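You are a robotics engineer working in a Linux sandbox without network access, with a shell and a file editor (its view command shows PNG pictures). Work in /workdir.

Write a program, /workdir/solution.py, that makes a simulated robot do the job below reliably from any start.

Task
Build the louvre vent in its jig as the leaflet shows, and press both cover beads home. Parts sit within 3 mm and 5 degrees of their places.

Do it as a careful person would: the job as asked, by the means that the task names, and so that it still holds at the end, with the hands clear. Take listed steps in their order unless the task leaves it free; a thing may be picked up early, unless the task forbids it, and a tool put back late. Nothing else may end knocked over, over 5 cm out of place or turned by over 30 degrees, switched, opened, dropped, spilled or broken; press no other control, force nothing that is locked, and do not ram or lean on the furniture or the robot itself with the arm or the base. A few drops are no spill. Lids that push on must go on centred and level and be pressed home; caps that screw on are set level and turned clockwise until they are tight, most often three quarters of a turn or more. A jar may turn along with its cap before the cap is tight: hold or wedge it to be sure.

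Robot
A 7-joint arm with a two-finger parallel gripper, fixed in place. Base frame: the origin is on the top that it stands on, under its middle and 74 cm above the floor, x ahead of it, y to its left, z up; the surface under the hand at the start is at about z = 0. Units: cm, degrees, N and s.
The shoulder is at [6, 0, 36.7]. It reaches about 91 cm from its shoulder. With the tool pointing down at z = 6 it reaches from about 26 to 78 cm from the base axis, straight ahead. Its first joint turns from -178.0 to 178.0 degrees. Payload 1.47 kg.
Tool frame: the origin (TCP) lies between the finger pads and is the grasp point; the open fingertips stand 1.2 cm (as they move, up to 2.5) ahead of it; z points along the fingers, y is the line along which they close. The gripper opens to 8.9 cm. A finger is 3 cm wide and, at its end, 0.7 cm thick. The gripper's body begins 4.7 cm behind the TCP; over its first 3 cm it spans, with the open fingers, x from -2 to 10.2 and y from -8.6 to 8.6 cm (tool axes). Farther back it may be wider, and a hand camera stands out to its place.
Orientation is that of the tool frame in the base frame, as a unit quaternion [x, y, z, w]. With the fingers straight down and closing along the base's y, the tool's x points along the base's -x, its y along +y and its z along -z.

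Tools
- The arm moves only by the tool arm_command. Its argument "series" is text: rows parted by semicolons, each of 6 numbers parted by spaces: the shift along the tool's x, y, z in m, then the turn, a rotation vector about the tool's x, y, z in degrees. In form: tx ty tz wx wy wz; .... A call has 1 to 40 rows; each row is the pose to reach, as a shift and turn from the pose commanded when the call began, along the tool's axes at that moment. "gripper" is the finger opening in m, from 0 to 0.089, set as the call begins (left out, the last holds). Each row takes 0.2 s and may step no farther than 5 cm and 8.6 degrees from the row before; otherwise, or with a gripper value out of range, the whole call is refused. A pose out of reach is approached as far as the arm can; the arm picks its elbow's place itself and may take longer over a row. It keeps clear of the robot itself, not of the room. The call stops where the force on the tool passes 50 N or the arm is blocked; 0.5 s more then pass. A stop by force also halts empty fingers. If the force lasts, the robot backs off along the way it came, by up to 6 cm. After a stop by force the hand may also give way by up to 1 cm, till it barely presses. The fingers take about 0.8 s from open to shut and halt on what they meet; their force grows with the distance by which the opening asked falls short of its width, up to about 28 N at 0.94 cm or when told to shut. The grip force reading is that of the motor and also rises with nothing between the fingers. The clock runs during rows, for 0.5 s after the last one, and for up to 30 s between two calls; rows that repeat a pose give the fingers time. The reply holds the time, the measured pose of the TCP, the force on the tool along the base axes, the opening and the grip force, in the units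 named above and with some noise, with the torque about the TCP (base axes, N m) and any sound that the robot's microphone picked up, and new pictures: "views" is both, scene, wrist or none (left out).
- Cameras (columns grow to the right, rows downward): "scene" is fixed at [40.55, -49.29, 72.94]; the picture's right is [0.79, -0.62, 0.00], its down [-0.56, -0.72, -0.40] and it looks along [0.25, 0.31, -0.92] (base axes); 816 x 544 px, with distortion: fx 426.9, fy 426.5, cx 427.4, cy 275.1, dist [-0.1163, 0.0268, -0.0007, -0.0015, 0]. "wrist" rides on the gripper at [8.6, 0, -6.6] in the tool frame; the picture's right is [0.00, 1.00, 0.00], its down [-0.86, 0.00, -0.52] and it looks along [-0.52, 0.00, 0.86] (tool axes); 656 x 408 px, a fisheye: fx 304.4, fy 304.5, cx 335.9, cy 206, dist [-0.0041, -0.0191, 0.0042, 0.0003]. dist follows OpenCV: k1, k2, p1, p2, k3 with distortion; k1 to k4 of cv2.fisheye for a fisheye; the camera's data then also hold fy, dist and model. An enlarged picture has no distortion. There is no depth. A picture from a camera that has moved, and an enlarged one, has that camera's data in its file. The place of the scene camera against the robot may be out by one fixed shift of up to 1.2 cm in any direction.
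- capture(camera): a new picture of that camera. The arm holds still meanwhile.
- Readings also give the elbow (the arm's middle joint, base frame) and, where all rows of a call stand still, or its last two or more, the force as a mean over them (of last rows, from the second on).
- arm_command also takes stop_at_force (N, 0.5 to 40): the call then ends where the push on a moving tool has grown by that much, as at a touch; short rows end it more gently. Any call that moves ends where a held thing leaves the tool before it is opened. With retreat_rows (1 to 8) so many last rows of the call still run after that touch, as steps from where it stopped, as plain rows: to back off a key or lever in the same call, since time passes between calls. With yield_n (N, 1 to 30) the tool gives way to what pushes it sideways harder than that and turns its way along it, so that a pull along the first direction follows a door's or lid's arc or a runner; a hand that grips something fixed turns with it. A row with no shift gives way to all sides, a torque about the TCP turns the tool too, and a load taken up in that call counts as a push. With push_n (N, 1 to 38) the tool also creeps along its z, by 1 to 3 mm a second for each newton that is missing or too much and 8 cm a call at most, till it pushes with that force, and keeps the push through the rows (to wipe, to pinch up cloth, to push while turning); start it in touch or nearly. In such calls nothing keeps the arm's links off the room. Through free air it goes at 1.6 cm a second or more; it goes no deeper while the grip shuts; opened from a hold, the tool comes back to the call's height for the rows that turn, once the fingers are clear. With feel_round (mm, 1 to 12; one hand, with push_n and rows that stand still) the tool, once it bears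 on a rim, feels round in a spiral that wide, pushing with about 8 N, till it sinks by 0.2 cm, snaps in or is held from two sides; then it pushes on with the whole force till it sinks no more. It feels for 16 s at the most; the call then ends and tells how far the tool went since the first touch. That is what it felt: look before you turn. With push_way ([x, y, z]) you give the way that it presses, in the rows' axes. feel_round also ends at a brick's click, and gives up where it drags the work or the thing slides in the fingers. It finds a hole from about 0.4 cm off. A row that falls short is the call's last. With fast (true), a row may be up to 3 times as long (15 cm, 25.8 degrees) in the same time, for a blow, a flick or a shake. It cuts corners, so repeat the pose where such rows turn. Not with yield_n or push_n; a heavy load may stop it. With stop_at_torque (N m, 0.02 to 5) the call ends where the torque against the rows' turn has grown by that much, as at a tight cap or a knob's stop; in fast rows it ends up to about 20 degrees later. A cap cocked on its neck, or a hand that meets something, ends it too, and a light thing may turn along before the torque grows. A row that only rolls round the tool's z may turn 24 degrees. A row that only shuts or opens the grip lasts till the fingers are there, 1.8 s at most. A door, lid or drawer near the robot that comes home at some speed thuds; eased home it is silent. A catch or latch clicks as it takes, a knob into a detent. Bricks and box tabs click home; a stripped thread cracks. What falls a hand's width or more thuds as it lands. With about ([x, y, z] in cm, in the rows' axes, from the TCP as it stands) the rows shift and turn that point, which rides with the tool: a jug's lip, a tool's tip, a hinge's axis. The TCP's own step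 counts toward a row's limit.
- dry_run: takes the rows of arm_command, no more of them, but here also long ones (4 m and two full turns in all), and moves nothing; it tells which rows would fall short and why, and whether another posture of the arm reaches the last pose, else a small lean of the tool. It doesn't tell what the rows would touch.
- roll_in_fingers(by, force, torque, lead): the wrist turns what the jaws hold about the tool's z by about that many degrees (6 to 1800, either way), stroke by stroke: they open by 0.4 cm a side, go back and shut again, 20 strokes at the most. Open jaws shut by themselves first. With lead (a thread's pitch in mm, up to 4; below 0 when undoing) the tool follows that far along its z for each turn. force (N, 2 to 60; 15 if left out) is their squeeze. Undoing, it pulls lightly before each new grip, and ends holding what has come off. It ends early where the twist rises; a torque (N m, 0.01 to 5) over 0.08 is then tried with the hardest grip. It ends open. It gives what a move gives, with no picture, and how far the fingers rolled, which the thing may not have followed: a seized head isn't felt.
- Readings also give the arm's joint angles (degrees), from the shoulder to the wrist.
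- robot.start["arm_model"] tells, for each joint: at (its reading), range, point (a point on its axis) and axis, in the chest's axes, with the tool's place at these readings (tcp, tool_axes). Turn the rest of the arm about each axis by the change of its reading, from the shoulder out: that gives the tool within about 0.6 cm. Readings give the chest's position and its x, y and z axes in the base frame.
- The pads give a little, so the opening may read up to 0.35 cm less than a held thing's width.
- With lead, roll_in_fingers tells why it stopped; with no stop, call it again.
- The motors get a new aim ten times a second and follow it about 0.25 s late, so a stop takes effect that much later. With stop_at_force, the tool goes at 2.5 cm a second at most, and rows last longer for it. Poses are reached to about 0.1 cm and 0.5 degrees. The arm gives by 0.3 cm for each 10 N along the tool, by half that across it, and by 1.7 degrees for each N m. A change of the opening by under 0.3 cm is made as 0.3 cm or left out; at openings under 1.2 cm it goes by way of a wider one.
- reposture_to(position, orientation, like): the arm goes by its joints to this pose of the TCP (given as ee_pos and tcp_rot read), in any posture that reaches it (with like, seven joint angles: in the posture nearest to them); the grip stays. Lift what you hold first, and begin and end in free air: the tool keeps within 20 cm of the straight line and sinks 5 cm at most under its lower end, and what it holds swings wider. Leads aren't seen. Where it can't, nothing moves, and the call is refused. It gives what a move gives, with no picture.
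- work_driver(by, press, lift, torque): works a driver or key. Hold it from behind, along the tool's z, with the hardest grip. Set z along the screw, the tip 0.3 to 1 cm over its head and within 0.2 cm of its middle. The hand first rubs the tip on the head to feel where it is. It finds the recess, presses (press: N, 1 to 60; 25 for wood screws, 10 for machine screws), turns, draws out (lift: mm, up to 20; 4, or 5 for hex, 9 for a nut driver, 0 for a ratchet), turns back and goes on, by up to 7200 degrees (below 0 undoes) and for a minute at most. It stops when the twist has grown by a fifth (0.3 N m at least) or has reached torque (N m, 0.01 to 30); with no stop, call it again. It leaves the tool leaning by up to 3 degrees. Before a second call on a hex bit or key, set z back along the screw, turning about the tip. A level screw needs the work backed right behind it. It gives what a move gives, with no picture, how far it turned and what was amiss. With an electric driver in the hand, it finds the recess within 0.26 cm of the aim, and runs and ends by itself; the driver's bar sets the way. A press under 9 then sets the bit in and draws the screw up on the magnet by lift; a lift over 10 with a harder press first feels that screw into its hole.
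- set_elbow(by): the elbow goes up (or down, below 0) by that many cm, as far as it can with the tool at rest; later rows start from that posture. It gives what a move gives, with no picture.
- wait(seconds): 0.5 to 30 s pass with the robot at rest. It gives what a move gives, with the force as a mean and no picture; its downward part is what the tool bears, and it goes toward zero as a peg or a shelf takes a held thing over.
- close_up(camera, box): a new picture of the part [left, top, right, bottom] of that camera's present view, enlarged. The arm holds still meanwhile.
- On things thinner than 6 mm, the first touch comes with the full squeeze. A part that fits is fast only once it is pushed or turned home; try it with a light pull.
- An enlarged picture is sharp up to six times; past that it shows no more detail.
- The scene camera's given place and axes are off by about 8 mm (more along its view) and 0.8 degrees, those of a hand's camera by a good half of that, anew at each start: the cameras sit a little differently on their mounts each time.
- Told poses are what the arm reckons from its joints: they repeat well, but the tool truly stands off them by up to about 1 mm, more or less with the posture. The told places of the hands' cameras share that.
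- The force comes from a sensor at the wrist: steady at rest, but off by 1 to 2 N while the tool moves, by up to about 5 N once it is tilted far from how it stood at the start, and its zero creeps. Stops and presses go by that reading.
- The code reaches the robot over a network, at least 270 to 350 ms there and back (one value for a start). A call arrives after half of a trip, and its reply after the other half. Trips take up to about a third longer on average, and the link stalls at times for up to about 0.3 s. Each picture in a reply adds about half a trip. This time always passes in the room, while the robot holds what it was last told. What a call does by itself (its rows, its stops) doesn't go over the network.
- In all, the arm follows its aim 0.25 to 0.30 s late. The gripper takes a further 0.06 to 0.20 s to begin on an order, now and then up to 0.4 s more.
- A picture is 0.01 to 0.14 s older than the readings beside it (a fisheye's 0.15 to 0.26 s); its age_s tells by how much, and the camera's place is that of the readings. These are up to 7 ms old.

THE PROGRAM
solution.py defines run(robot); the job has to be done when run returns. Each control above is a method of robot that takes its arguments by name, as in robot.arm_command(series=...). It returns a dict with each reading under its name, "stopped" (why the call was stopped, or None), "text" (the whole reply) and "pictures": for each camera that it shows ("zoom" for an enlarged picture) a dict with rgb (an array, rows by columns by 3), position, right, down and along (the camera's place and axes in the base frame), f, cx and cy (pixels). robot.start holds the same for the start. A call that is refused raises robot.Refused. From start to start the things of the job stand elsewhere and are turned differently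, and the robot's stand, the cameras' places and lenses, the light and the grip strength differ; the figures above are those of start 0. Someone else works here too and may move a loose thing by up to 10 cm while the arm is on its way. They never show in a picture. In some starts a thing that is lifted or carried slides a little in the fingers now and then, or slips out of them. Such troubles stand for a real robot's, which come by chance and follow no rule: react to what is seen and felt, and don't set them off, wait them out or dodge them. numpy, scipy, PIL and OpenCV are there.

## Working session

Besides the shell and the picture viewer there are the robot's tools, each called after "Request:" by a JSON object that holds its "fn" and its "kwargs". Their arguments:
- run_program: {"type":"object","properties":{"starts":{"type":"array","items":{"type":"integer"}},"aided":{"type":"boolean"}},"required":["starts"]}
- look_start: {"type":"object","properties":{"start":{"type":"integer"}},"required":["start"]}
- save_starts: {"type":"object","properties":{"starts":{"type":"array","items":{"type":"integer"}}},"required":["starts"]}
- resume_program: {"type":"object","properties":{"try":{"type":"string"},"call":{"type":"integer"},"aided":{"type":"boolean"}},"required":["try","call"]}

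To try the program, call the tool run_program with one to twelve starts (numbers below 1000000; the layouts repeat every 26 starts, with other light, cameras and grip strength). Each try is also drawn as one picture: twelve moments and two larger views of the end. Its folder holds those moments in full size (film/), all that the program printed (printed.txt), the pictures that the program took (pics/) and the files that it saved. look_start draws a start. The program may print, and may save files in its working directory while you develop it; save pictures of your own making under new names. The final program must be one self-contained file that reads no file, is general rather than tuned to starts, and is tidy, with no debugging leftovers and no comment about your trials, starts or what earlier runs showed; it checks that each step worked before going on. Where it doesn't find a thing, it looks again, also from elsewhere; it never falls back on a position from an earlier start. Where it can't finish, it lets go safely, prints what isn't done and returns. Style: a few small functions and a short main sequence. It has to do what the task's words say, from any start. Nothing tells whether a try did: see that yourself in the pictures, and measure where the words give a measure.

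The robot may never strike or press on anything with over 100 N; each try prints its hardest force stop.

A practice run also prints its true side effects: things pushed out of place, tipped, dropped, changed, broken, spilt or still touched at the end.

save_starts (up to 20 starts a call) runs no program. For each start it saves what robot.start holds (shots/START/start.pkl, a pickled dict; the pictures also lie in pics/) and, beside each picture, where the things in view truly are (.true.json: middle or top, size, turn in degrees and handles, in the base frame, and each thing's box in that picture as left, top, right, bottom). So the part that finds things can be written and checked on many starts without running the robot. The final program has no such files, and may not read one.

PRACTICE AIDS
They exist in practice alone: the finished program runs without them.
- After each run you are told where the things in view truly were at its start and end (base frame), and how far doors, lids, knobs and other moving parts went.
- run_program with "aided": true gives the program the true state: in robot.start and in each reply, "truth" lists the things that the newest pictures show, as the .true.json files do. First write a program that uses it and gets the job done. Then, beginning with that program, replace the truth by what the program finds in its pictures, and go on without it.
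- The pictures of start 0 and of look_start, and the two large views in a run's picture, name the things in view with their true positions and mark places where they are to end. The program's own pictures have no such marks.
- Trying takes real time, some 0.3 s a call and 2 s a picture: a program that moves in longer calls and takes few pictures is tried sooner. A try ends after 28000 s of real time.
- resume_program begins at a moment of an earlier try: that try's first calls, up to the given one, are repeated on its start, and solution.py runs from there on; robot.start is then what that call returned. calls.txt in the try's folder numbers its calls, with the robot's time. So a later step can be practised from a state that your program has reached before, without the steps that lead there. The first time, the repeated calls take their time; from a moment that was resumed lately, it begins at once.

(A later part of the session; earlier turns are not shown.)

```bash
cd /workdir && sed -n 1,560p solution.py
```

```text
"""Builds the louvre vent in its jig: two sides, two ends, six slats, two cover beads.

Lengths are in cm, angles in degrees, poses are 4x4 matrices. The jig's frame has x to the
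right (toward the slat rack), y away from the robot and z up. A part's frame lies in the
middle of its top face, with x along it and y across it.
"""
from contextlib import suppress
from functools import cache
from itertools import compress, islice, product

import cv2
import numpy as np
from scipy.optimize import least_squares
from scipy.spatial.transform import Rotation

inv = np.linalg.inv
norm = np.linalg.norm


class Trouble(Exception):
    """A step did not work out."""


class NoWay(Trouble):
    """A part cannot be found, or cannot be reached in the way that is needed."""


# ---------------------------------------------------------------- frames

def shift(x=0.0, y=0.0, z=0.0):
    pose = np.eye(4)
    pose[:3, 3] = x, y, z
    return pose


def turn(x=0.0, y=0.0, z=0.0):
    """The rotation by the vector (x, y, z)."""
    pose = np.eye(4)
    pose[:3, :3] = Rotation.from_rotvec([x, y, z], degrees=True).as_matrix()
    return pose


def offset(six):
    return shift(*six[:3]) @ turn(*six[3:])


def difference(a, b):
    """The shift and rotation vector that lead from pose a to pose b, in a's axes."""
    d = inv(a) @ b
    return np.r_[d[:3, 3], Rotation.from_matrix(d[:3, :3]).as_rotvec(degrees=True)]


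def path(poses, spacing=2.0):
    """The poses with others filled in on the straight ways between them."""
    filled = [poses[0]]
    for a, b in zip(poses, poses[1:]):
        d = difference(a, b)
        n = int(max(1, np.ceil(norm(d[:3]) / spacing), np.ceil(norm(d[3:]) / 8)))
        filled += [a @ offset(d * k / n) for k in range(1, n + 1)]
    return filled


def apply(pose, points):
    return np.asarray(points) @ pose[:3, :3].T + pose[:3, 3]


def heading(pose):
    return np.degrees(np.arctan2(pose[1, 0], pose[0, 0]))


# ---------------------------------------------------------------- boxes

def box(x0, x1, y0, y1, z0, z1):
    """A box as the pose of its middle and its half sizes."""
    low, high = np.array([x0, y0, z0]), np.array([x1, y1, z1])
    return shift(*(low + high) / 2), abs(high - low) / 2


def moved(pose, boxes, grow=0.0):
    return [(pose @ middle, half + grow) for middle, half in boxes]


def skin(boxes, spacing):
    """Points all over the faces of boxes."""
    points = []
    for middle, half in boxes:
        axes = [np.linspace(-1, 1, 1 + int(np.ceil(2 * h / spacing))) for h in half]
        grid = np.stack(np.meshgrid(*axes), -1).reshape(-1, 3)
        points.append(apply(middle, grid[abs(grid).max(1) == 1] * half))
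    return np.vstack(points)


def distances(points, boxes, most=3.0):
    """Each point's distance to the nearest box, up to a most; below 0 inside one."""
    flat = points.reshape(-1, 3)
    low, high, least = flat.min(0), flat.max(0), np.full(len(flat), most)
    for middle, half in boxes:
        span = abs(middle[:3, :3]) @ half
        if np.maximum(low - middle[:3, 3] - span, middle[:3, 3] - span - high).max() < most:
            out = abs(middle[:3, :3].T @ (flat - middle[:3, 3]).T) - half[:, None]
            least = np.minimum(least, norm(np.maximum(out, 0), axis=0) + np.minimum(out.max(0), 0))
    return least.reshape(points.shape[:-1])


def clearance(points, boxes):
    return distances(points, boxes, 1.0).min()


def passage(eye, rays, middles, half):
    """Where rays (columns) from the eye enter and leave a box, or each of many, in multiples of their length."""
    axes = np.swapaxes(middles[..., :3, :3], -1, -2)
    pace = 1 / (axes @ rays + 1e-9)
    nearest, spread = axes @ (middles[..., :3, 3:] - eye[:, None]) * pace, half[:, None] * abs(pace)
    return (nearest - spread).max(-2), (nearest + spread).min(-2)


def free_run(eye, rays, boxes):
    """How far each of the rays goes till it meets one of the boxes."""
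    run = np.full(rays.shape[1], 1e3)
    for middle, half in boxes:
        enter, leave = passage(eye, rays, middle, half)
        run = np.where((0 < enter) & (enter < leave), np.minimum(run, enter), run)
    return run


def hidden(eye, points, boxes):
    return free_run(eye, (points - eye).T, boxes) < 1


# ---------------------------------------------------------------- the kit's shapes

UP = np.array([0.0, 0.0, 1.0])
LEAN = 40
SEATS = 3.1 * np.arange(2.5, -3, -1)
SOCKET, PEG, FLOOR = 11.2, 4.65, 0.75


def unit(vectors):
    return vectors / norm(vectors, axis=-1, keepdims=True)


def level(corners, z):
    return np.array([[x, y, z] for x, y in corners])


def rectangle(x, y, z):
    return level([(x, y), (-x, y), (-x, -y), (x, -y)], z)


def circle(x, y, z, radius):
    angles = np.radians(np.arange(0, 360, 22.5))
    return level(zip(x + radius * np.cos(angles), y + radius * np.sin(angles)), z)


def mark(corners, face=UP):
    """A line on a face, as edges: their two ends and the normals of the two faces there."""
    return [(a, b, face, face) for a, b in zip(corners, corners[1:])]


def loft(*rings):
    """The edges of a body, from its counter-clockwise sections, top first."""
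    walls = [unit(np.cross(low - high, np.roll(high, -1, 0) - high))
             for high, low in zip(rings, rings[1:])]
    faces, edges = [0 * rings[0] + UP, *walls, 0 * rings[0] - UP], []
    for ring, above, below in zip(rings, faces, faces[1:]):
        edges += zip(ring, np.roll(ring, -1, 0), above, below)
    for high, low, wall in zip(rings, rings[1:], walls):
        edges += zip(high, low, np.roll(wall, 1, 0), wall)
    return edges


def prism(corners, top, bottom):
    return loft(level(corners, top), level(corners, bottom))


def bevelled(x, y, height, bevel):
    return loft(rectangle(x - bevel, y - bevel, 0), rectangle(x, y, -bevel),
                rectangle(x, y, bevel - height), rectangle(x - bevel, y - bevel, -height))


def rim(x, y, z, radius):
    ring = circle(x, y, z, radius)
    return mark([*ring, ring[0]])


class Shape:
    """A thing's edges, sampled for fitting to pictures, and boxes that it fills."""

    def __init__(self, name, tint, size, edges, boxes, spacing=0.06, gaps=()):
        self.name, self.tint, self.size, self.boxes = name, tint, np.array(size), boxes
        samples = []
        for a, b, *faces in edges:
            count = max(2, int(norm(np.subtract(b, a)) / spacing))
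            step = np.subtract(b, a) / count
            samples += [[a + k * step, step, *faces] for k in range(1, count)]
        self.corners = np.array(list(product((-0.5, 0.5), (-0.5, 0.5), (-1, 0)))) * self.size
        self.samples = np.array([sample for sample in samples if not gaps or clearance(sample[0], gaps) > 0])


def side_shape(hand):
    """A side whose slats lean toward +x and whose grooves open toward hand * y."""
    socket = np.array([(0.495, 1.1), (0.675, 0.35), (-0.675, 0.35), (-0.495, 1.1)])
    edges = prism([(12.7, 1.1), *socket + (SOCKET, 0), *socket - (SOCKET, 0), (-12.7, 1.1),
                   (-12.7, -1.1), (12.7, -1.1)], 0, -4)
    edges += rim(PEG, 0, 0, 0.322) + rim(-PEG, 0, 0, 0.322)
    slope = np.tan(np.radians(LEAN))
    for x in SEATS:
        edges += mark(level([(x + 0.99, 1.1), (x + 0.99, 0.45), (x + 1.9, 0.45)], 0))
        for wall in (x + 1.11, x + 1.96):
            edges += mark([(wall - z * slope, 1.1, -z) for z in (0.4, 3)], (0, 1, 0))
    mouths = [box(x + 0.95, x + 2.1, 1, 1.2, -0.1, 0.1) for x in SEATS]
    cores = [(-12.7, 12.7, -1.1, 0.35), (-10.5, 10.5, 0.35, 1.1), (11.9, 12.7, 0.35, 1.1),
             (-12.7, -11.9, 0.35, 1.1)]
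    shape = Shape("side", "wood", (25.4, 2.2, 4), edges,
                  [box(a, b, hand * c, hand * d, -4, 0) for a, b, c, d in cores], gaps=mouths)
    shape.samples[..., 1] *= hand
    return shape


def end_shape():
    half = np.array([(5.98, -0.9), (5.98, -0.45), (6.7, -0.64), (6.7, 0.64), (5.98, 0.45), (5.98, 0.9)])
    return Shape("end", "wood", (13.4, 1.8, 4), prism([*half, *-half], 0, -4),
                 [box(-5.98, 5.98, -0.9, 0.9, -4, 0), box(-6.7, 6.7, -0.5, 0.5, -4, 0)])


def jig_shape():
    wall = np.array([(8, -10.4), (15, -10.4), (15, 10.4), (8, 10.4), (8, 8.23), (12.76, 8.23),
                     (12.76, -8.23), (8, -8.23)])
    edges = prism(wall, 1.62, FLOOR) + prism(-wall, 1.62, FLOOR)
    edges += loft(rectangle(15, 10.4, FLOOR), rectangle(15, 10.4, 0.05))
    edges += loft(rectangle(10.08, 5.92, 1.15), rectangle(10.08, 5.92, FLOOR))
    boxes, seams = [box(-15, 15, -10.4, 10.4, 0, FLOOR), box(-10.08, 10.08, -5.92, 5.92, 0, 1.15)], []
    for x, y in product((-1, 1), (-1, 1)):
        edges += rim(13.91 * x, 9.31 * y, 1.7, 0.335)
        boxes += [box(12.76 * x, 15 * x, 0, 10.4 * y, 0, 1.62), box(8 * x, 15 * x, 8.23 * y, 10.4 * y, 0, 1.62)]
        seams += [box(14.9 * x, 16 * x, 0, 11 * y, 0.6, 0.9), box(8 * x, 16 * x, 10.3 * y, 11 * y, 0.6, 0.9)]
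    return Shape("jig", "grey", (30, 20.8, 0), edges, boxes, 0.12, seams)


SIDES = {hand: side_shape(hand) for hand in (-1, 1)}
PLAIN_SIDE = Shape("side", "wood", (25.4, 2.2, 4), loft(rectangle(12.7, 1.1, 0), rectangle(12.7, 1.1, -4)),
                   [box(-12.7, 12.7, -1.1, 1.1, -4, 0)])
END, JIG = end_shape(), jig_shape()
BEAD = Shape("bead", "bead", (25.4, 2.2, 1), bevelled(12.7, 1.1, 1, 0.1),
             [box(-12.6, 12.6, -1.03, 1.03, -0.95, -0.05)])
PEG_TIPS = np.array([(-PEG, 0, -1.7), (PEG, 0, -1.7)])
SLAT = Shape("slat", "slat", (13.2, 0.6, 4), bevelled(6.6, 0.3, 4, 0.13),
             [box(-6.5, 6.5, -0.22, 0.22, -3.92, -0.08)])
LEAFLET = Shape("leaflet", "other", (42, 19.3, 26.5), loft(rectangle(21, 0.15, 26.5), rectangle(21, 9.65, 0)),
                [(shift(y=9.65 * s) @ turn(x=20 * s) @ shift(y=-1.5 * s, z=14.1), np.array([21, 1.5, 14]))
                 for s in (-1, 1)], 0.5)

# What is screwed to the bench beside the jig, the wall behind it and the space over its top, in the jig's frame.
SLOTS = [shift(21.8 + 3.5 * k, 5, 0.5) @ turn(z=90) for k in range(6)]
RACK = [box(max(19.2, 18.7 + 3.5 * k), min(41.9, 21.4 + 3.5 * k), -3.2, 13.2, 0, 1.7) for k in range(7)]
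RESTS = [box(-40.6, -32.4, y - 0.8, y + 0.8, 0, 1.1) for y in (-3.5, 13.5)]
WALL = box(-150, 150, 33.5, 60, 0, 150)
OVER_BENCH = box(-61.5, 61.5, -44.5, 35.5, -30, 30)


# ---------------------------------------------------------------- the robot's shape

DOWN = turn(x=180)
SHOULDER = np.array([6.0, 0.0])
GIVE = 0.03  # cm for each newton along the tool
POLE = box(-12.5, -6.5, 14.5, 20.5, 10, 100)
STAND = [box(-13.6, 13.6, -12.8, 21.8, 7, 10), box(-8, 8, -8, 8, 0, 7),
         box(-1, 12.5, -6.5, 6.5, 10, 28), box(-2, 14, -8, 8, 28, 44), POLE,
         *[(turn(z=angle), np.array([12, 4, 2])) for angle in range(0, 180, 36)]]
BENCH = box(-150, 150, -150, 150, -20, 0)
BODY = [box(-2.2, 2.2, -5.3, 5.3, -9, -4.7), box(-3.8, 3.8, -5.3, 5.3, -16, -9),
        box(-4.5, 4.5, -4.5, 4.5, -29, -16), box(-6.5, -2, -2, 2, -12, -6),
        box(7, 11, -2.3, 2.3, -10, -5.6), box(3, 8, -0.7, 0.7, -13.5, -9)]


def fingertip(opening):
    """How far the fingertips stand ahead of the TCP."""
    return np.sqrt(36 - ((opening - 1.5) / 2) ** 2) - 3.53


def finger_boxes(opening):
    tip, pad = fingertip(opening), opening / 2
    steps = [(1.5, 0, 0.7, 1.8, 0), (1.5, 0, 1.3, 3.7, 1.8), (1.6, 0, 2.3, 5.2, 3.7),
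             (1.6, 0, 3.4, 6.2, 5.2), (1.2, 0, 4.9, 8.5, 6.2)]
    return [box(-x, x, s * (pad + a), s * min(pad + b, 8.6), tip - back, tip - front)
            for x, a, b, back, front in steps for s in (-1, 1)]


def hand_boxes(opening):
    return finger_boxes(opening) + BODY


@cache
def hand_skin(opening):
    return np.vstack([skin(finger_boxes(opening), 0.8), skin(BODY, 1.6)])


# ---------------------------------------------------------------- kinematics

class Kinematics:
    """The arm's joints, for many postures at once."""

    def __init__(self, start):
        model, chest = start["arm_model"], np.array(start["chest position"])
        self.zero, self.range = np.array(model["at"]), np.array(model["range"])
        self.points, axes = np.array(model["point"]) + chest, np.array(model["axis"])
        self.axes = axes / norm(axes, axis=1, keepdims=True)
        self.tool = shift(*(model["tcp"] + chest))
        self.tool[:3, :3] = Rotation.from_matrix(np.transpose(model["tool_axes"])).as_matrix()

    def forward(self, postures):
        """The tool's poses, and a point on and the direction of each joint's axis."""
        poses = np.tile(np.eye(4), (len(postures), 1, 1))
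        points, axes = [], []
        for point, axis, angles in zip(self.points, self.axes, (postures - self.zero).T):
            points.append(poses[:, :3, :3] @ point + poses[:, :3, 3])
            axes.append(poses[:, :3, :3] @ axis)
            joint = np.tile(np.eye(4), (len(postures), 1, 1))
            joint[:, :3, :3] = Rotation.from_rotvec(np.outer(np.radians(angles), axis)).as_matrix()
            joint[:, :3, 3] = point - joint[:, :3, :3] @ point
            poses = poses @ joint
        return poses @ self.tool, np.stack(points, 1), np.stack(axes, 1)

    def solve(self, goals, postures, rounds=40):
        """Postures near the given ones that reach the goals, and how awkward each is."""
        low, high = self.range[:, 0] + 4, self.range[:, 1] - 4
        postures = np.clip(postures, low, high)
        for _ in range(rounds):
            poses, points, axes = self.forward(postures)
            twist = Rotation.from_matrix(goals[:, :3, :3] @ poses[:, :3, :3].transpose(0, 2, 1))
            error = np.hstack([goals[:, :3, 3] - poses[:, :3, 3], 20 * twist.as_rotvec()])
            rates = np.concatenate([np.cross(axes, poses[:, None, :3, 3] - points), 20 * axes], 2)
            ease = np.clip(np.minimum(postures - low, high - postures) / 15, 0.05, 1)
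            ease[:, 2] *= 0.3
            eased = rates * ease[..., None]
            step = eased @ np.linalg.solve(rates.transpose(0, 2, 1) @ eased + 0.5 * np.eye(6),
                                           error[..., None])
            step = np.degrees(step[..., 0])
            step *= np.minimum(1, 15 / (abs(step).max(1, keepdims=True) + 1e-9))
            postures = np.clip(postures + step, low, high)
        return postures, np.where(abs(error).max(1) < 0.05, self.awkwardness(postures), np.inf)

    def awkwardness(self, postures):
        """Grows near a joint's limit, a stretched or a folded elbow, or a straight wrist."""
        room = np.minimum(postures - self.range[:, 0], self.range[:, 1] - postures)
        return (np.clip(1 - room / 14, 0, 1).sum(1) * 3 + abs(postures[:, 2]) / 60
                + abs(postures[:, 4]) / 120 + np.clip((55 - postures[:, 3]) / 10, 0, 4)
                + np.clip((postures[:, 3] - 152) / 4, 0, 4) + np.clip(1 - abs(postures[:, 5]) / 14, 0, 1))

    def postures(self, goals):
        """For each goal a few elbow-up postures with their awkwardness, the handiest first."""
        goals, seeds = np.array(goals), []
        for goal in goals:
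            wrist = goal[:2, 3] - 24 * goal[:2, 2] - SHOULDER
            bearing = np.degrees(np.arctan2(wrist[1], wrist[0]))
            for twist in (0, -100, 100):
                roll = (bearing - heading(goal) - twist + 180) % 360 - 180
                seeds.append([bearing, 10, 0, 130, twist, 40, roll])
        postures, cost = self.solve(np.repeat(goals, 3, 0), np.array(seeds))
        order = cost.reshape(-1, 3).argsort(1) + 3 * np.arange(len(goals))[:, None]
        return postures[order], cost[order]

    def follow(self, posture, goals):
        """The postures along a way of the tool, or None where the arm cannot follow it."""
        postures = [posture]
        for goal in goals:
            found, cost = self.solve(goal[None], postures[-1][None], 15)
            if not np.isfinite(cost[0]):
                return None
            postures.append(found[0])
        return np.array(postures)


# ---------------------------------------------------------------- moving the arm

LEVERS = np.radians([55, 55, 40, 45, 25, 30, 14])  # about how far the hand goes for a degree of each joint
SCATTER = np.array([20, 20, 0, 20, 15, 25, 50])  # how far off the direct way a detour is sought
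FOLDED = np.array([180, 180, 180, 150, 180, 110, 180])  # up to here the arm stays clear of itself


def between(a, b, spacing):
    """Postures on the straight way from one to another."""
    return np.linspace(a, b, 2 + int(norm((b - a) * LEVERS) / spacing))


class Arm:
    """The robot's controls, in terms of poses in the base frame."""

    def __init__(self, robot):
        self.robot, self.kinematics = robot, Kinematics(robot.start)
        self.load, self.snaps, self.balked, self.random = [], 0, False, np.random.default_rng(0)
        self.note(robot.start)
        self.aim = self.tcp

    def note(self, reply):
        self.tcp = shift(*reply["ee_pos"])
        self.tcp[:3, :3] = Rotation.from_quat(reply["tcp_rot"]).as_matrix()
        self.joints, self.opening = np.array(reply["joint angles"]), reply["gripper_width"]
        self.stopped = reply["stopped"] or reply.get("out of reach, approached as far as the arm can")
        self.snaps += "snap" in reply["text"].partition("heard:")[2]

    def rows(self, poses, **options):
        """Passes through the poses, one in each row; tells whether it got to the last."""
        for first in range(0, len(poses), 40):
            some = poses[first:first + 40]
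            rows = [difference(self.aim, pose) / [100, 100, 100, 1, 1, 1] for pose in some]
            series = "; ".join(" ".join(f"{v:.6f}" for v in row) for row in rows)
            self.note(self.robot.arm_command(series=series, **options))
            if self.stopped:
                self.aim = min(path([self.aim] + some, 0.04), key=lambda pose: norm(pose - self.tcp))
                return False
            self.aim = some[-1]
        return True

    def line(self, goals, spacing=2.0, **options):
        """Goes straight from goal to goal."""
        return self.rows(path([self.aim, *goals], spacing)[1:] + [goals[-1]], **options)

    def move(self, *goals):
        if not self.line(goals):
            raise Trouble(f"the hand was stopped ({self.stopped})")

    def back_off(self, *goals):
        """Goes back into free air. A stop may have shifted the pose that rows count from, so that is set anew."""
        self.move(*goals)
        self.swing(self.aim, self.joints)

    def touch(self, goals, force=6, spacing=0.3):
        """Feels its way through the goals; tells how far short of the last the tool has stayed."""
        self.line(goals, spacing, stop_at_force=force)
        return norm(difference(self.tcp, goals[-1])[:3])

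    def press(self, force):
        """Pushes straight down from a touch: part of the way by a slow move, so that it comes on gently."""
        self.line([shift(z=-GIVE * force / 2) @ self.aim], 0.15)
        self.rows([self.aim] * 7, push_n=force, push_way=(-UP @ self.aim[:3, :3]).tolist())
        self.aim = shift(z=-GIVE * force) @ self.tcp

    def grip(self, opening):
        self.rows([self.aim] * 3, gripper=min(opening, 8.9) / 100)

    def rest(self):
        self.note(self.robot.wait(seconds=0.5))

    def limb_room(self, postures, boxes):
        """How much room the forearm and the elbow have in each of the postures."""
        joints = self.kinematics.forward(postures)[1]
        forearm = joints[:, 5] + np.linspace(0, 0.8, 5)[:, None, None] * (joints[:, 3] - joints[:, 5])
        return np.minimum(distances(forearm, boxes, 9).min(0) - 5.5, distances(joints[:, 2], [POLE], 12) - 9)

    def room(self, postures, boxes):
        """How much room the arm, the hand and its load have in each of the postures."""
        hand = skin(hand_boxes(self.opening) + self.load, 2.5)
        points = np.array([apply(pose, hand) for pose in self.kinematics.forward(postures)[0]])
        return np.minimum(distances(points, boxes).min(1), self.limb_room(postures, boxes))

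    def ranked(self, goals, penalties):
        """The reachable goals' numbers, each with a posture, the handiest first."""
        postures, costs = self.kinematics.postures(goals)
        costs += abs(postures - self.joints).max(2) / 200 + np.array(penalties)[:, None]
        for k, seed in zip(*np.unravel_index(np.argsort(costs, None), costs.shape)):
            if np.isfinite(costs[k, seed]):
                yield k, postures[k, seed]

    def swings_freely(self, a, b, boxes):
        """Whether the arm keeps its distance between two postures; near a tight one it may keep less."""
        room = self.room(between(a, b, 2), boxes)
        growth = 0.2 * np.arange(len(room)) - 0.5
        needed = np.minimum(room[0] + growth, room[-1] + growth[::-1])
        return (room >= np.clip(needed, min(0.5, room[0], room[-1]), 2)).all()

    def route(self, posture, boxes):
        """A chain of free swings to a posture.

        Where one is not enough, or the robot has balked at the last way, trees of them grow from both ends.
        """
        if not self.balked and self.swings_freely(self.joints, posture, boxes):
            return [self.joints, posture]
        trees, (low, high) = ([[self.joints]], [[posture]]), self.kinematics.range.T
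        for scale in np.linspace(0.3, 2, 1000):
            stop = self.joints + self.random.uniform() * (posture - self.joints)
            stop = np.clip(stop + scale * self.random.normal(0, SCATTER), low + 10, np.minimum(high - 10, FOLDED))
            if self.room(stop[None], boxes) > 2.5:
                chains = [min(tree, key=lambda chain: norm((chain[-1] - stop) * LEVERS)) for tree in trees]
                linked = [self.swings_freely(chain[-1], stop, boxes) for chain in chains]
                if all(linked):
                    chain = chains[0] + [stop] + chains[1][::-1]
                    return chain if self.balked else self.shortened(chain, boxes)
                for tree, chain in compress(zip(trees, chains), linked):
                    tree.append(chain + [stop])
        raise Trouble("there is no free way for the hand")

    def shortened(self, chain, boxes):
        if len(chain) < 3:
            return chain
        skip = next((k for k in range(len(chain) - 1, 1, -1) if self.swings_freely(chain[0], chain[k], boxes)), 1)
        return chain[:1] + self.shortened(chain[skip:], boxes)

    def travel(self, goal, posture, boxes):
        """Swings the tool through free air to a goal, in the given posture."""
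        route = self.route(posture, boxes)
        stops = [stop for a, b in zip(route, route[1:]) for stop in between(a, b, 55)[1:]]
        for pose, stop in zip([*self.kinematics.forward(np.array(stops))[0][:-1], goal], stops):
            self.swing(pose, stop)
        self.rest()

    def swing(self, goal, posture):
        """Goes to a goal by the joints or, if the robot refuses that, along the same way by rows."""
        quaternion = Rotation.from_matrix(goal[:3, :3]).as_quat()
        try:
            self.note(self.robot.reposture_to(position=goal[:3, 3].tolist(), like=posture.tolist(),
                                              orientation=quaternion.tolist()))
            self.aim, self.balked = self.tcp if self.stopped else goal, False
        except self.robot.Refused:
            self.balked = not self.line([*self.kinematics.forward(between(self.joints, posture, 3))[0][1:-1], goal])
        if self.stopped:
            raise Trouble(f"the arm was stopped on its way ({self.stopped})")


# ---------------------------------------------------------------- pictures

TINTS = {"bench": (0, 0.005), "grey": (0.4, 0.028), "slat": (0.77, -0.019), "wood": (1.1, 0.013),
         "bead": (0.75, 0.12), "other": (0.3, -0.14)}


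def camera_pose(picture):
    pose = shift(*picture["position"])
    axes = np.transpose([picture["right"], picture["down"], picture["along"]])
    pose[:3, :3] = Rotation.from_matrix(axes).as_matrix()
    return pose


def sample(image, pixels):
    """The image's values at an array of pixel positions."""
    flat = pixels.reshape(len(pixels), -1, 2).astype(np.float32)
    values = cv2.remap(image, flat, None, cv2.INTER_LINEAR, borderMode=cv2.BORDER_CONSTANT)
    return values.reshape(*pixels.shape[:-1], -1)


class View:
    """A picture without distortion. The camera's true place is its told one times `error`."""

    def __init__(self, picture, error, blockers):
        self.told, self.error, self.blockers = camera_pose(picture), error, blockers
        self.f, self.centre = picture["f"], np.array([picture["cx"], picture["cy"]])
        self.image = np.log(cv2.GaussianBlur(picture["rgb"].astype(np.float32), (0, 0), 0.9) + 12)
        self.size = np.array(self.image.shape[1::-1])

    def pose(self):
        return self.told @ self.error

    def project(self, points, nudge=np.eye(4)):
        seen = apply(inv(self.pose() @ nudge), points)
        return self.f * seen[..., :2] / np.maximum(seen[..., 2:], 0.1) + self.centre

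    def tint(self):
        """Each pixel's warmth and redness, which hardly change with the light: shade is only a little warmer."""
        red, green, blue = cv2.split(np.log(np.exp(self.image) - 8))
        return np.dstack([red - blue + 0.09 * green, red - green - 0.43 * (red - blue)])
```

```bash
cd /workdir && sed -n 560,1120p solution.py
```

```text
    def kinds(self, bench):
        """For each pixel how much it looks like each tint."""
        tint = self.tint() - np.float32(bench)
        tint[..., 0] = np.clip(tint[..., 0], 0, 1.1)
        odds = [np.exp(-0.5 * (((tint - np.float32(mean)) / np.float32([0.1, 0.019])) ** 2).sum(2))
                for mean in TINTS.values()]
        return dict(zip(TINTS, np.array(odds) / (sum(odds) + 1e-15)))

    def free(self):
        """A mask that is 0 where the robot or the leaflet is in the way."""
        mask = np.ones(self.image.shape[:2], np.uint8)
        for block in moved(np.eye(4), self.blockers, 0.7):
            self.paint(mask, skin([block], 3), 0)
        return mask[..., None]

    def paint(self, canvas, points, value):
        """Fills the outline of the points on a canvas that spans the picture."""
        points = points[apply(inv(self.pose()), points)[:, 2] > 3]
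        if len(points):
            pixels = 8 * self.project(points) * len(canvas) / self.size[1]
            cv2.fillConvexPoly(canvas, cv2.convexHull(pixels.astype(np.int32)), value, shift=3)
        return canvas

    def directions(self, blur):
        """The edges' directions, with their angles doubled so that their sign drops out."""
        x, y = (cv2.Sobel(self.image, cv2.CV_32F, k, 1 - k, scale=1 / 8) for k in (1, 0))
        field = np.dstack([(x * x - y * y).sum(2), 2 * (x * y).sum(2)])
        field /= (x * x + y * y).sum(2, keepdims=True) + 0.05 ** 2
        return cv2.GaussianBlur(field, (0, 0), blur)

    def edges(self, shape, pose, boxes):
        """The shape's edge points in sight, their normals in the picture, and how surely each shows."""
        points, along, *faces = shape.samples.transpose(1, 0, 2)
        eye = self.pose()[:3, 3]
        ray = unit(apply(inv(pose), eye) - points)
        one, two = ((face * ray).sum(1) for face in faces)
        fold = (faces[0] * faces[1]).sum(1)
        end_grain = np.minimum(abs(faces[0][:, 0]), abs(faces[1][:, 0])) > 0.6
        inner = (np.minimum(one, two) > 0.05) & (fold < 0.999)
        smooth = inner & ((fold > 0.9) | end_grain)
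        pixels = self.project(apply(pose, points))
        run = self.project(apply(pose, points + along)) - pixels
        seen = (np.maximum(one, two) > 0.05) & ~smooth & (abs(pixels - self.size / 2) < self.size / 2 - 6).all(1)
        seen &= np.diff(np.cumsum(seen * norm(run, axis=1)) // 3, prepend=0) > 0
        seen[seen] = ~hidden(eye, apply(pose, points[seen] + 0.03 * (faces[0] + faces[1])[seen]),
                             self.blockers + boxes + moved(pose, shape.boxes))
        normals = unit(run[:, ::-1] * [1, -1] + 1e-12)
        outward = self.project(apply(pose, points + 0.05 * (faces[0] + faces[1]))) - pixels
        normals[(normals * outward).sum(1) < 0] *= -1
        return points[seen], normals[seen], np.where(inner[seen], 0.15, 1)

    def nearest_edges(self, pixels, normals, reach, patch=None):
        """How far along each normal the likeliest edge lies, and how clear it is (0 to 1).

        With a `patch`, a picture of where some tint is, only the way out of that counts as an edge.
        """
        steps = np.arange(-np.ceil(2 * reach) - 2, np.ceil(2 * reach) + 3)
        lines = pixels[:, None] + steps[:, None] * normals[:, None]
        aside = 1.5 * normals[:, None, ::-1] * [1, -1]
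        image = self.image if patch is None else patch
        profile = sum(sample(image, np.clip(lines + k * aside, 0, self.size - 1)) for k in (-1, 0, 1))
        slope = np.gradient(profile, axis=1) / 3
        slope = norm(slope if patch is None else np.minimum(slope, 0), axis=2)
        left, middle, right = slope[:, :-2], slope[:, 1:-1], slope[:, 2:]
        clear = np.where((middle > left) & (middle >= right), middle ** 2 / (middle ** 2 + 0.04 ** 2), 0)
        best = np.arange(len(pixels)), (clear * np.exp(-0.5 * (steps[1:-1] / reach) ** 2)).argmax(1)
        bend = np.minimum(left[best] + right[best] - 2 * middle[best], -1e-6)
        return steps[1:-1][best[1]] + np.clip((left[best] - right[best]) / bend / 2, -1, 1), clear[best]


# ---------------------------------------------------------------- finding things roughly

CELL = 0.5
ROLLS = (0, 0, 45, 90, 90, -45)


def bench_tint(views):
    """The tint of the bench, which is the bluest of the large things in sight."""
    tints = np.vstack([view.tint()[:400:4, ::4].reshape(-1, 2) for view in views])
    return np.median(tints[abs(tints[:, 0] - np.percentile(tints[:, 0], 15)) < 0.13], 0)


class Chart:
    """The tints of a square of the bench as the views show them from above."""

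    def __init__(self, views, bench, middle, reach):
        steps = np.arange(-reach, reach, CELL)
        self.places = np.dstack(np.meshgrid(middle[0] + steps, middle[1] + steps))
        self.views = views
        self.kinds = [np.dstack([*view.kinds(bench).values()]) * view.free() for view in views]

    def layer(self, height):
        points = np.dstack([self.places, np.full(self.places.shape[:2], height)])
        total = sum(sample(kinds, view.project(points)) for view, kinds in zip(self.views, self.kinds))
        return dict(zip(TINTS, cv2.split(total / (total.sum(2, keepdims=True) + 0.2))))

    def best(self, tint, length, width, height, taken=()):
        """The best match for a rectangle of that tint on the blue bench: its score and pose."""
        layer = self.layer(height)
        inside = layer[tint] - layer["bench"]
        for pose, size in taken:
            local = (self.places - pose[:2, 3]) @ unit(pose[:2, :2].T).T
            inside[(abs(local) < np.array(size[:2]) / 2 + 0.6).all(2)] = -0.3
        around = np.minimum(layer["bench"] * 2, 1) - layer["other"]
        count = int(np.hypot(length + 6, width + 6) / CELL / 2)
        grid = CELL * np.dstack(np.meshgrid(*[np.arange(-count, count + 1)] * 2))
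        matches = []
        for angle in range(0, 180, 3):
            local = abs(grid @ turn(z=angle)[:2, :2]) - (length / 2, width / 2)
            core, near = (np.clip(0.5 + (out - local) / CELL, 0, 1).prod(2) for out in (0, 2))
            score = (cv2.filter2D(inside, -1, core / core.sum(), borderType=cv2.BORDER_CONSTANT) + 0.5 *
                     cv2.filter2D(around, -1, (near - core) / (near - core).sum(), borderType=cv2.BORDER_CONSTANT))
            cell = np.unravel_index(score.argmax(), score.shape)
            matches.append((score[cell], shift(*self.places[cell], height) @ turn(z=angle)))
        return max(matches, key=lambda match: match[0])


class Backdrop:
    """A coarse grid of a view's rays: how far each goes among the known things, and its `worth`,
    which tells how much its pixel speaks for (1) or against (-1) a part of some tint before these."""

    def __init__(self, view, bench, tint, fixtures, parts, count=64):
        grid = np.indices((count, count)).reshape(2, -1)[::-1].T
        pixels = (grid + 0.5) * view.size / count - 0.5
        rays = view.pose()[:3, :3] @ unit(np.c_[pixels - view.centre, np.full(len(grid), view.f)]).T
        self.eye, self.rays = np.float32(view.pose()[:3, 3]), np.float32(rays)
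        self.depth = np.float32(free_run(self.eye, rays, fixtures + moved(np.eye(4), view.blockers, 0.5)))
        self.cell = np.float32(self.eye[2] * view.size[0] / count / view.f)
        kinds = {name: cv2.resize(kind, (count, count), interpolation=cv2.INTER_AREA).ravel()
                 for name, kind in view.kinds(bench).items()}
        warm = kinds["slat"] + kinds["wood"] + kinds["bead"]
        expected = 1 - warm
        for part in parts:
            before = free_run(self.eye, rays, moved(part.pose, part.shape.boxes, 0.2)) < self.depth
            expected[before] = (warm + kinds[part.shape.tint])[before] / 2
            self.depth = np.minimum(self.depth, np.float32(free_run(self.eye, rays, part.boxes())))
        self.worth, self.ends = (warm + kinds[tint]) / 2 - expected, self.eye + (self.rays * self.depth).T

    def covered(self, shape, middles):
        """For each pose of the shape's middle, the worth of what it covers, in square centimetres."""
        enter, leave = passage(self.eye, self.rays, np.float32(middles), np.float32(shape.size / 2 - 0.03))
        cover = np.clip(0.5 + (np.minimum(leave, self.depth) - enter) / (2 * self.cell), 0, 1)
        return cover @ self.worth * self.cell ** 2


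def scattered(poses, spread, random):
    """The poses, each shifted and turned at random."""
    steps = spread * random.normal(size=(len(poses), 6))
    nudges = np.tile(np.eye(4), (len(poses), 1, 1))
    nudges[:, :3, :3], nudges[:, :3, 3] = Rotation.from_rotvec(steps[:, 3:], degrees=True).as_matrix(), steps[:, :3]
    return poses @ nudges


def covering(backdrops, shape, middles):
    return np.mean([backdrop.covered(shape, middles) for backdrop in backdrops], 0)


def match_outline(backdrops, shape, last, random, brood=288):
    """The poses in which the shape's outline suits the backdrops best, bred from its last one and random ones."""
    spots = np.vstack([backdrop.ends[backdrop.worth > 0.3] for backdrop in backdrops])
    if len(spots) < 20:
        return []
    stances = [turn(x=roll) for roll in ROLLS] + [shift(z=shape.size[0] / 2 - 2) @ turn(y=90)] * 2
    middles = np.array([shift(*spot + UP * random.uniform(0.3, 2.5)) @ turn(z=random.uniform(0, 180)) @ stance
                        for stance in stances for spot in random.choice(spots, brood // 3)])
    spread = np.array([shape.size[0] / 6, 1, 1, 20, 6, 8])
    middles = np.vstack([middles, scattered([last @ shift(z=-shape.size[2] / 2)] * 24, spread / 3, random)])
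    scores = covering(backdrops, shape, middles)
    for scale, kept in zip(np.geomspace(1, 0.07, 20), np.repeat([48, 24, 12, 6, 3], 4)):
        changed = random.random((brood, 6)) < 0.5
        changed[::brood // kept] = False
        middles = scattered(np.repeat(middles[np.argsort(-scores)[:kept]], brood // kept, 0),
                            scale * spread * changed, random)
        scores = covering(backdrops, shape, middles)
        best = scores.reshape(kept, -1).argmax(1) + np.arange(0, brood, brood // kept)
        middles, scores = middles[best], scores[best]
    return [middles[k] @ shift(z=shape.size[2] / 2) for k in np.argsort(-scores) if scores[k] > 4]


# ---------------------------------------------------------------- fitting edges

def rates(view, pose, points, with_camera=False):
    """How the points move in the picture with the six (or twelve) unknowns of a fit."""
    here = view.project(apply(pose, points))
    nudges = [offset(0.01 * axis) for axis in np.eye(6)]
    there = [view.project(apply(pose @ nudge, points)) for nudge in nudges]
    there += [view.project(apply(pose, points), nudge) for nudge in nudges if with_camera]
    return here, (np.array(there) - here) / 0.01


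def search(views, shape, pose, spread, boxes):
    """The pose on a grid around the given one whose edges match the pictures best."""
    chosen = np.argsort(np.array(spread) * [1, 1, 1, 0.02, *[shape.size[0] / 150] * 2])[-3:]
    grid = np.zeros((15 ** 3, 6))
    grid[:, chosen] = list(product(np.linspace(-2, 2, 15), repeat=3))
    score, edges = -0.004 * (grid ** 2).sum(1), [view.edges(shape, pose, boxes) for view in views]
    for view, (points, normals, _) in zip(views, edges):
        if len(points) > 20:
            every = 1 + len(points) // 400
            here, change = rates(view, pose, points[::every])
            x, y = normals[::every].T
            step = norm(change, axis=2).mean(1) * spread * 4 / 14
            field = view.directions(max(1.0, 0.5 * step.max()))
            found = sample(field, here + np.tensordot(grid * spread, change, 1))
            match = (found * np.c_[x * x - y * y, 2 * x * y]).sum(2).mean(1)
            score += match / max(match.max(), 0.02) * len(points) / sum(len(seen[0]) for seen in edges)
    return pose @ offset(grid[score.argmax()] * spread)


def adjust(views, shape, guess, pose, spread, boxes, reaches, patches=None):
    """Draws the shape's edges from a pose onto those that lie within the reaches (pixels) of them."""
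    firmness = 1 / np.array(spread) ** 2
    for reach in reaches:
        slack = np.r_[difference(guess, pose), difference(np.eye(4), views[0].error)][:len(firmness)]
        matrix, pull, found, sought = np.diag(firmness), -firmness * slack, 0, 10
        for view, patch in zip(views, patches or [None] * len(views)):
            points, normals, sure = view.edges(shape, pose, list(boxes))
            if len(points):
                here, change = rates(view, pose, points, len(firmness) > 6)
                gap, clear = view.nearest_edges(here, normals, reach, patch)
                across, weight = (change * normals).sum(2), 0.2 * clear / (1 + (2 * gap / reach) ** 2) ** 2
                if patches:
                    weight *= (sure == 1) * (3 / reach) ** 2
                matrix += (across * weight) @ across.T
                pull += (across * weight) @ gap
                found, sought = found + sure @ ((clear > 0.15) & (abs(gap) < 1.5)), sought + sure.sum()
        step = np.linalg.solve(matrix, pull)
        pose = pose @ offset(step[:6])
        if len(step) > 6:
            views[0].error[:] = views[0].error @ offset(step[6:])
    return pose, found / sought


def fit(views, shape, guess, spread, boxes=(), camera_spread=()):
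    """Fits a shape's edges to the views. Gives its pose and the share of the edges found.

    `spread` tells how far the guess may be off. With `camera_spread`, the camera's error,
    which the views share, is corrected as well.
    """
    pose = search(views, shape, guess, spread, list(boxes))
    return adjust(views, shape, guess, pose, [*spread, *camera_spread], boxes, (5, 4, 3, 2, 2, 1.5, 1.5))


def refit(views, shape, guess, spread, bench, boxes=()):
    """Like `fit`, for a part that may have slid farther: its tint leads the way to its outline."""
    patches = [cv2.GaussianBlur(view.kinds(bench)[shape.tint], (0, 0), 1.5) for view in views]
    pose = adjust(views, shape, guess, guess, spread, boxes, (40, 30, 20, 14, 10, 7, 5), patches)[0]
    return adjust(views, shape, guess, pose, spread, boxes, (4, 3, 2, 2, 1.5, 1.5))


# ---------------------------------------------------------------- the scene

ROUGHLY = np.array([1.0, 0.7, 0.25, 2.0, 1.0, 3.0])
ABOUT = np.array([0.3, 0.2, 0.2, 2.0, 0.5, 0.5])
NEARLY = np.array([0.25, 0.25, 0.1, 0.3, 0.3, 0.8])
CLOSELY = np.array([0.08, 0.08, 0.06, 0.15, 0.15, 0.2])
EITHER_WAY = [np.eye(4), turn(z=180)]
PLAIN = {shape.name: shape for shape in (PLAIN_SIDE, END, SLAT, BEAD)}


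class Part:
    """A part of the kit. It is "loose" (to be looked for), "parked" (in a known spot) or "built in"."""

    def __init__(self, shape, pose=None, state="loose"):
        self.shape, self.pose, self.name, self.state = shape, pose, shape.name, state
        self.tries = self.dead_ends = 0

    def boxes(self):
        return moved(self.pose, self.shape.boxes)

    def corners(self, pose=None):
< truncated lines 273-280 >
...s=0)


def joined(parts, frame):
    """The parts as one rigid shape in a frame."""
    shape = Shape("group", None, JIG.size, [], moved(inv(frame), [b for part in parts for b in part.boxes()]))
    poses = [inv(frame) @ part.pose for part in parts]
    shape.samples = np.vstack([part.shape.samples @ pose[:3, :3].T + np.outer([1, 0, 0, 0], pose[:3, 3])
                               for part, pose in zip(parts, poses)])
    return shape


def face(shape, quarters):
    """The frame of one of a part's four long faces, that face's width and the depth below it."""
    width, depth = np.roll(shape.size[1:], quarters)
    return shift(z=-shape.size[2] / 2) @ turn(x=90 * quarters) @ shift(z=depth / 2), width, depth


def rolled(shape, angle):
    """The turn of a part about the line along its middle."""
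    return shift(z=-shape.size[2] / 2) @ turn(x=angle) @ shift(z=shape.size[2] / 2)


def roll_of(pose):
    return np.degrees(np.arctan2(pose[2, 1], pose[2, 2]))


def pegs_seen(views, pose):
    """How much the places of a bead's pegs look like light wood, where they are in sight."""
    total = 0.0
    for view in views:
        tips, top = apply(pose, PEG_TIPS), apply(pose, [(x, 0, -0.5) for x in (-7, -2, 2, 7)])
        shown = ~hidden(view.pose()[:3, 3], tips, view.blockers + moved(pose, BEAD.boxes, 0.15))
        peg, body = (sample(view.image, view.project(points)) for points in (tips, top))
        wooden = (peg[:, 0] - peg[:, 2] > 0.2) & (peg[:, 1] - np.median(body[:, 1]) > 0.25)
        total += (wooden - 0.5) @ shown
    return total


def recognise(views, backdrops, part, outlines, boxes):
    """A part's shape and pose, sought from its outlines and its last pose, and how sure these are (up to 2)."""
    plain = PLAIN[part.name]
    resting = [pose @ rolled(plain, 45 - (roll_of(pose) + 45) % 90) for pose in outlines[:1]]
    poses, shares = zip(*(fit(views, plain, guess, ABOUT, boxes) for guess in [*outlines, *resting, part.pose]))
    covers = covering(backdrops, plain, np.array([*poses, *outlines]) @ shift(z=-plain.size[2] / 2))
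    sureness = shares + covers[:len(poses)] / max(covers.max(), 8)
    pose = poses[sureness.argmax()]
    ways = sorted((pose, pose @ rolled(plain, 180)), key=lambda way: -way[2, 2])
    if part.name == "side":
        fits = [(shape, *fit(views, shape, way @ spin, CLOSELY, boxes))
                for shape in SIDES.values() for way in ways for spin in EITHER_WAY]
        shape, pose, share = max(fits, key=lambda found: found[2] + 0.03 * (found[0] is part.shape)
                                 + 0.01 * found[1][:3, 2] @ part.pose[:3, 2])
        return shape, pose, sureness.max() - max(0, 0.7 - share) * 5
    return plain, max(ways, key=lambda way: pegs_seen(views, way)) if plain is BEAD else ways[0], sureness.max()


class Scene:
    """What the hand's camera has found out about the bench."""

    def __init__(self, robot, arm):
        self.robot, self.arm = robot, arm
        self.lens = robot.start["pictures"]["wrist"]
        self.mount, self.error = inv(arm.tcp) @ camera_pose(self.lens), np.eye(4)
        self.fixtures, self.card = STAND + [BENCH], []
        self.parts = [Part(shape) for shape in (PLAIN_SIDE, PLAIN_SIDE, END, END, BEAD, BEAD)]
        self.parts += [Part(SLAT, state="parked") for _ in SLOTS]
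        self.jig = self.bench = None

    def named(self, name):
        return [part for part in self.parts if part.name == name]

    def boxes(self, *but):
        found = [part for part in self.parts if part.pose is not None and part not in but]
        return self.fixtures + self.card + [b for part in found for b in part.boxes()]

    def on_bench(self, points, margin=0.0):
        return distances(points, moved(self.jig, [OVER_BENCH])) < -margin

    def look(self, points=None):
        """An enlarged picture that takes in the points."""
        frame, size = [111, 0, 561, 408], np.array(self.lens["rgb"].shape[1::-1])
        if points is not None:
            seen = apply(inv(self.arm.tcp @ self.mount @ self.error), points)
            angles = unit(seen[:, :2] + 1e-9) * np.arctan2(norm(seen[:, :2], axis=1), seen[:, 2])[:, None]
            pixels = np.clip(self.lens["f"] * angles + (self.lens["cx"], self.lens["cy"]), (125, 14), size - (110, 20))
            frame = [int(v) for v in (*pixels.min(0) - 14, *pixels.max(0) + 14)]
        picture = self.robot.close_up(camera="wrist", box=frame)["pictures"]["zoom"]
        picture["position"] = (self.arm.tcp @ self.mount)[:3, 3]
        blockers = moved(self.arm.tcp, hand_boxes(self.arm.opening)) + moved(np.eye(4), [STAND[0], POLE], 0.3)
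        return View(picture, self.error, blockers + self.card)

    def view(self, points, distance=17, but=(), unlike=(), bearing=None):
        """Looks at the points from a handy place, about in the given bearing and unlike earlier views."""
        goals, penalties = [], []
        for yaw, pitch, more in product(range(0, 360, 30), (-25, 0, 20, 40), (0, 8)):
            goals.append(shift(*points.mean(0)) @ turn(z=yaw) @ DOWN @ turn(y=pitch) @ shift(z=-distance - more))
            camera = goals[-1] @ self.mount
            ray = unit(camera[:3, 3] - points.mean(0))
            penalties.append(3 * hidden(camera[:3, 3], points + 0.3 * UP, self.boxes(*but)).mean()
                             + (8 * (1 - ray[2]) if bearing is None else 24 * (1 - ray @ unit(bearing))) + more / 16
                             + sum(max(0, 4 - norm(difference(view.told, camera)[3:]) / 25) for view in unlike))
        for k, posture in self.arm.ranked(goals, penalties):
            if self.arm.room(posture[None], self.boxes()) > 2.5:
                self.arm.travel(goals[k], posture, self.boxes())
                return self.look(points)
        raise Trouble("there is no place to look from")

    def sweep(self, first):
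        """Pictures of the whole bench, from a ring around the robot."""
        views = []
        for bearing in range(first, 115, 26):
            goal = shift(*SHOULDER) @ turn(z=bearing) @ shift(42, 0, 41) @ DOWN @ turn(y=20)
            self.arm.travel(goal, next(self.arm.ranked([goal], [0]))[1], self.boxes())
            views.append(self.look())
        return views

    def find_jig(self, views):
        """Finds the jig, and with it all that is fixed to the bench, and the leaflet."""
        self.bench = bench_tint(views)
        score, jig = Chart(views, self.bench, (30, 8), 60).best("grey", 30, 20.8, 1.2)
        if score < 0.9:
            raise Trouble("the jig is not to be seen")
        jig[2, 3] = 0
        if jig[:2, 1] @ (jig[:2, 3] - SHOULDER) < 0:
            jig = jig @ turn(z=180)
        self.note_jig(fit(views, JIG, jig, [1, 1, 0.2, 0.3, 0.3, 2])[0])
        leaflet, share = fit(views, LEAFLET, self.jig @ shift(-4, 22.7), [5, 1.5, 0.2, 0.3, 0.3, 2.5])
        self.card = moved(leaflet, LEAFLET.boxes, 0.3)
        if share < 0.25:  # its edges are unclear, so a wider strip behind the jig is kept out of
            self.card = moved(self.jig @ shift(-4, 22), [(m, h + [8, 0, 0]) for m, h in LEAFLET.boxes])
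        for view in views:
            view.blockers += self.card

    def note_jig(self, jig):
        self.jig = shift(*jig[:2, 3]) @ turn(z=heading(jig))
        self.fixtures = STAND + [BENCH] + moved(self.jig, JIG.boxes + RESTS + RACK + [WALL])
        for slat, slot in zip(self.named("slat"), SLOTS):
            slat.pose = self.jig @ slot @ shift(z=SLAT.size[2])

    def calibrate(self, far):
        """Finds the camera's true place on the hand from pictures of the jig from all round."""
        corners, near = rectangle(15, 10.4, 1), []
        for _ in range(5):
            near.append(self.view(apply(self.jig, corners * 1.05), 15, unlike=near))
        seen = [apply(inv(view.pose()) @ fit([view], JIG, self.jig, [0.6, 0.6, 0.6, 0.5, 0.5, 1])[0], corners)
                for view in near]

        def misfit(x):
            true = apply(self.jig @ shift(*x[6:8]) @ turn(z=x[8]), corners)
            return np.r_[np.ravel([apply(view.told @ offset(x[:6]), points) - true
                                   for view, points in zip(near, seen)]), 0.2 * x[:6]]

        x = least_squares(misfit, np.zeros(9), loss="soft_l1", f_scale=0.1).x
        self.error[:], jig = offset(x[:6]), self.jig @ shift(*x[6:8]) @ turn(z=x[8])
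        for _ in range(2):
            jig, share = fit(near + far, JIG, jig, [0.15, 0.15, 0.01, 0.02, 0.02, 0.4], [], [0.5] * 6)
        if share < 0.4:
            raise Trouble("the jig's edges are not clear in the pictures")
        self.note_jig(jig)

    def survey(self):
        """Finds the jig and all the parts; if that fails, it looks again from other places."""
        for first in (-100, -113, -106):
            try:
                views = self.sweep(first)
                self.find_jig(views)
                self.find_loose_parts(views)
                self.calibrate(views)
                return self.find_loose_parts(views)
            except Trouble as trouble:
                print(f"Mishap in looking round: {trouble}.")
        raise Trouble("the jig has not been found")

    def find_loose_parts(self, views):
        """Finds roughly where each loose part lies on the bench."""
        chart = Chart(views, self.bench, (30, 8), 85)
        known = [part for part in self.parts if part.state != "loose"]
        for part in [part for part in self.parts if part.state == "loose"]:
            taken = [other.footprint() for other in known if other.shape.tint == part.shape.tint]
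            length, width, height = part.shape.size
            top = chart.best(part.shape.tint, length, width, max(height, 1.5), taken)[1]
            part.pose = fit(views, part.shape, top, ROUGHLY)[0]
            known.append(part)

    def backdrops(self, views, part, middle, reach):
        """What the views show of a part that lies on the bench's top within some reach of a point."""
        others = [other for other in self.parts if other is not part]
        backdrops = [Backdrop(view, self.bench, part.shape.tint, self.fixtures, others) for view in views]
        for backdrop in backdrops:
            near = (norm(backdrop.ends - middle, axis=1) < reach) & (backdrop.ends[:, 2] < 7)
            backdrop.worth[(backdrop.worth > 0) & ~(near & self.on_bench(backdrop.ends))] = 0
        return backdrops

    def locate(self, part):
        """Finds just how a loose part lies. If it is not where it was, it is sought farther and farther round."""
        last = part.middle()
        for attempt, reach in enumerate((25, 25, 150, 0)):
            if self.inspect(part, 17 + attempt, 30 * attempt):
                return
            if reach:
                views = self.sweep(-104) if reach > 25 else self.circle(last, 60 * attempt)
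                backdrops = self.backdrops(views, part, last, reach)
                outlines = match_outline(backdrops, PLAIN[part.name], part.pose, self.arm.random)
                part.pose = next(iter(outlines), part.pose)
        raise NoWay("it is not to be found")

    def circle(self, middle, first):
        """Wide pictures of a spot from three sides."""
        outward = turn(z=np.degrees(np.arctan2(middle[1], middle[0])) + first)
        return [self.view(middle + rectangle(16, 16, 0), 28, bearing=apply(outward @ turn(z=angle), [0.7, 0, 1]))
                for angle in (-120, 0, 120)]

    def inspect(self, part, distance, angle):
        """Looks closely from two sides at where a part is thought to lie; tells whether it is clearly there."""
        middle, standing = part.middle(), abs(part.pose[2, 0]) > 0.8
        facing = turn(z=heading(part.pose @ turn(y=-90 * standing)) + angle)
        views = [self.view(middle + (part.corners() - middle) * 1.15, distance, [part],
                           bearing=apply(facing, [0.9 * standing, lean, 1])) for lean in (-0.5, 0.5)]
        backdrops = self.backdrops(views, part, middle, 20)
        outlines = match_outline(backdrops, PLAIN[part.name], part.pose, self.arm.random)
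        shape, pose, sureness = recognise(views, backdrops, part, outlines, self.boxes(part))
        found = Part(shape, pose)
        sunk = -clearance(skin(found.boxes(), 1), self.fixtures)
        if sureness < 1.35 or sunk > 0.6 or norm(found.middle() - middle) > 5:
            return False
        part.shape, part.pose = shape, pose
        return True

    def confirm(self, part):
        """Checks from where the hand stands that a part has not been moved. A slat may have tilted in its slot."""
        views, shape, boxes = [self.look(part.corners())], part.shape, self.boxes(part)
        fits = [fit(views, shape, part.pose, spread, boxes) for spread in (NEARLY, CLOSELY)]
        if shape is SLAT and fits[0][1] < 0.85:
            slot = shift(*part.middle()[:2], 1.1) @ turn(z=heading(self.jig))
            fits += [fit(views, shape, slot @ turn(y=tilt) @ inv(slot) @ part.pose, 2 * NEARLY, boxes)
                     for tilt in (-10.5, -7, -3.5, 3.5, 7, 10.5)]
        pose, share = max(fits, key=lambda found: found[1])
        if share < 0.55:
            raise Trouble("it is not where it was")
        part.pose = pose
        for spin in EITHER_WAY if part.name == "side" else []:
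            if fit(views, shape, pose @ spin @ rolled(shape, 180), CLOSELY, boxes)[1] > share + 0.08:
                raise Trouble("it is the other way up")


# ---------------------------------------------------------------- where the parts belong

class Place:
    """A part's place in the vent, and the parts that hold it there.

    `way` lists the part's offsets from the place on its way in: just above it, in the mouth,
    and on down. `aside` leads from the first of these to a spot where both are in sight.
    `play` is about how far the part may be off and still go in.
    """

    def __init__(self, pose, mates, way, aside, play=0.12):
        self.pose, self.mates, self.way, self.aside, self.play = pose, mates, way, aside, play

    def entry(self):
        return [shift(*self.aside) @ self.pose @ self.way[0]] + [self.pose @ step for step in self.way]


def hand_of(side):
    return 1 if side.shape is SIDES[1] else -1


def spanning(sides, x, z):
    """The frame midway between the near and the far side, at (x, z) of theirs."""
    near, far = (apply(side.pose, [x, 0, z]) for side in sides)
    return shift(*(near + far) / 2) @ turn(z=heading(sides[0].pose))


def side_place(jig, side):
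    """A side goes in with its left end first, and is led down along the jig's two walls."""
    hand, tilt = hand_of(side), shift(z=-4) @ turn(y=-2) @ shift(z=4)
    way = [shift(0.35, 0.3 * hand, 1.9) @ tilt, shift(0.35, 0.3 * hand, 1.05) @ tilt,
           shift(-0.05, 0.3 * hand, 1.05) @ tilt, shift(-0.05, 0.3 * hand, 0.6),
           shift(-0.02, -0.06 * hand, 0.6), shift(-0.02, -0.04 * hand, -0.03)]
    return Place(jig.pose @ shift(-0.04, -7.12 * hand, 4.8), [jig], way, 4.2 * hand * jig.pose[:3, 1])
```

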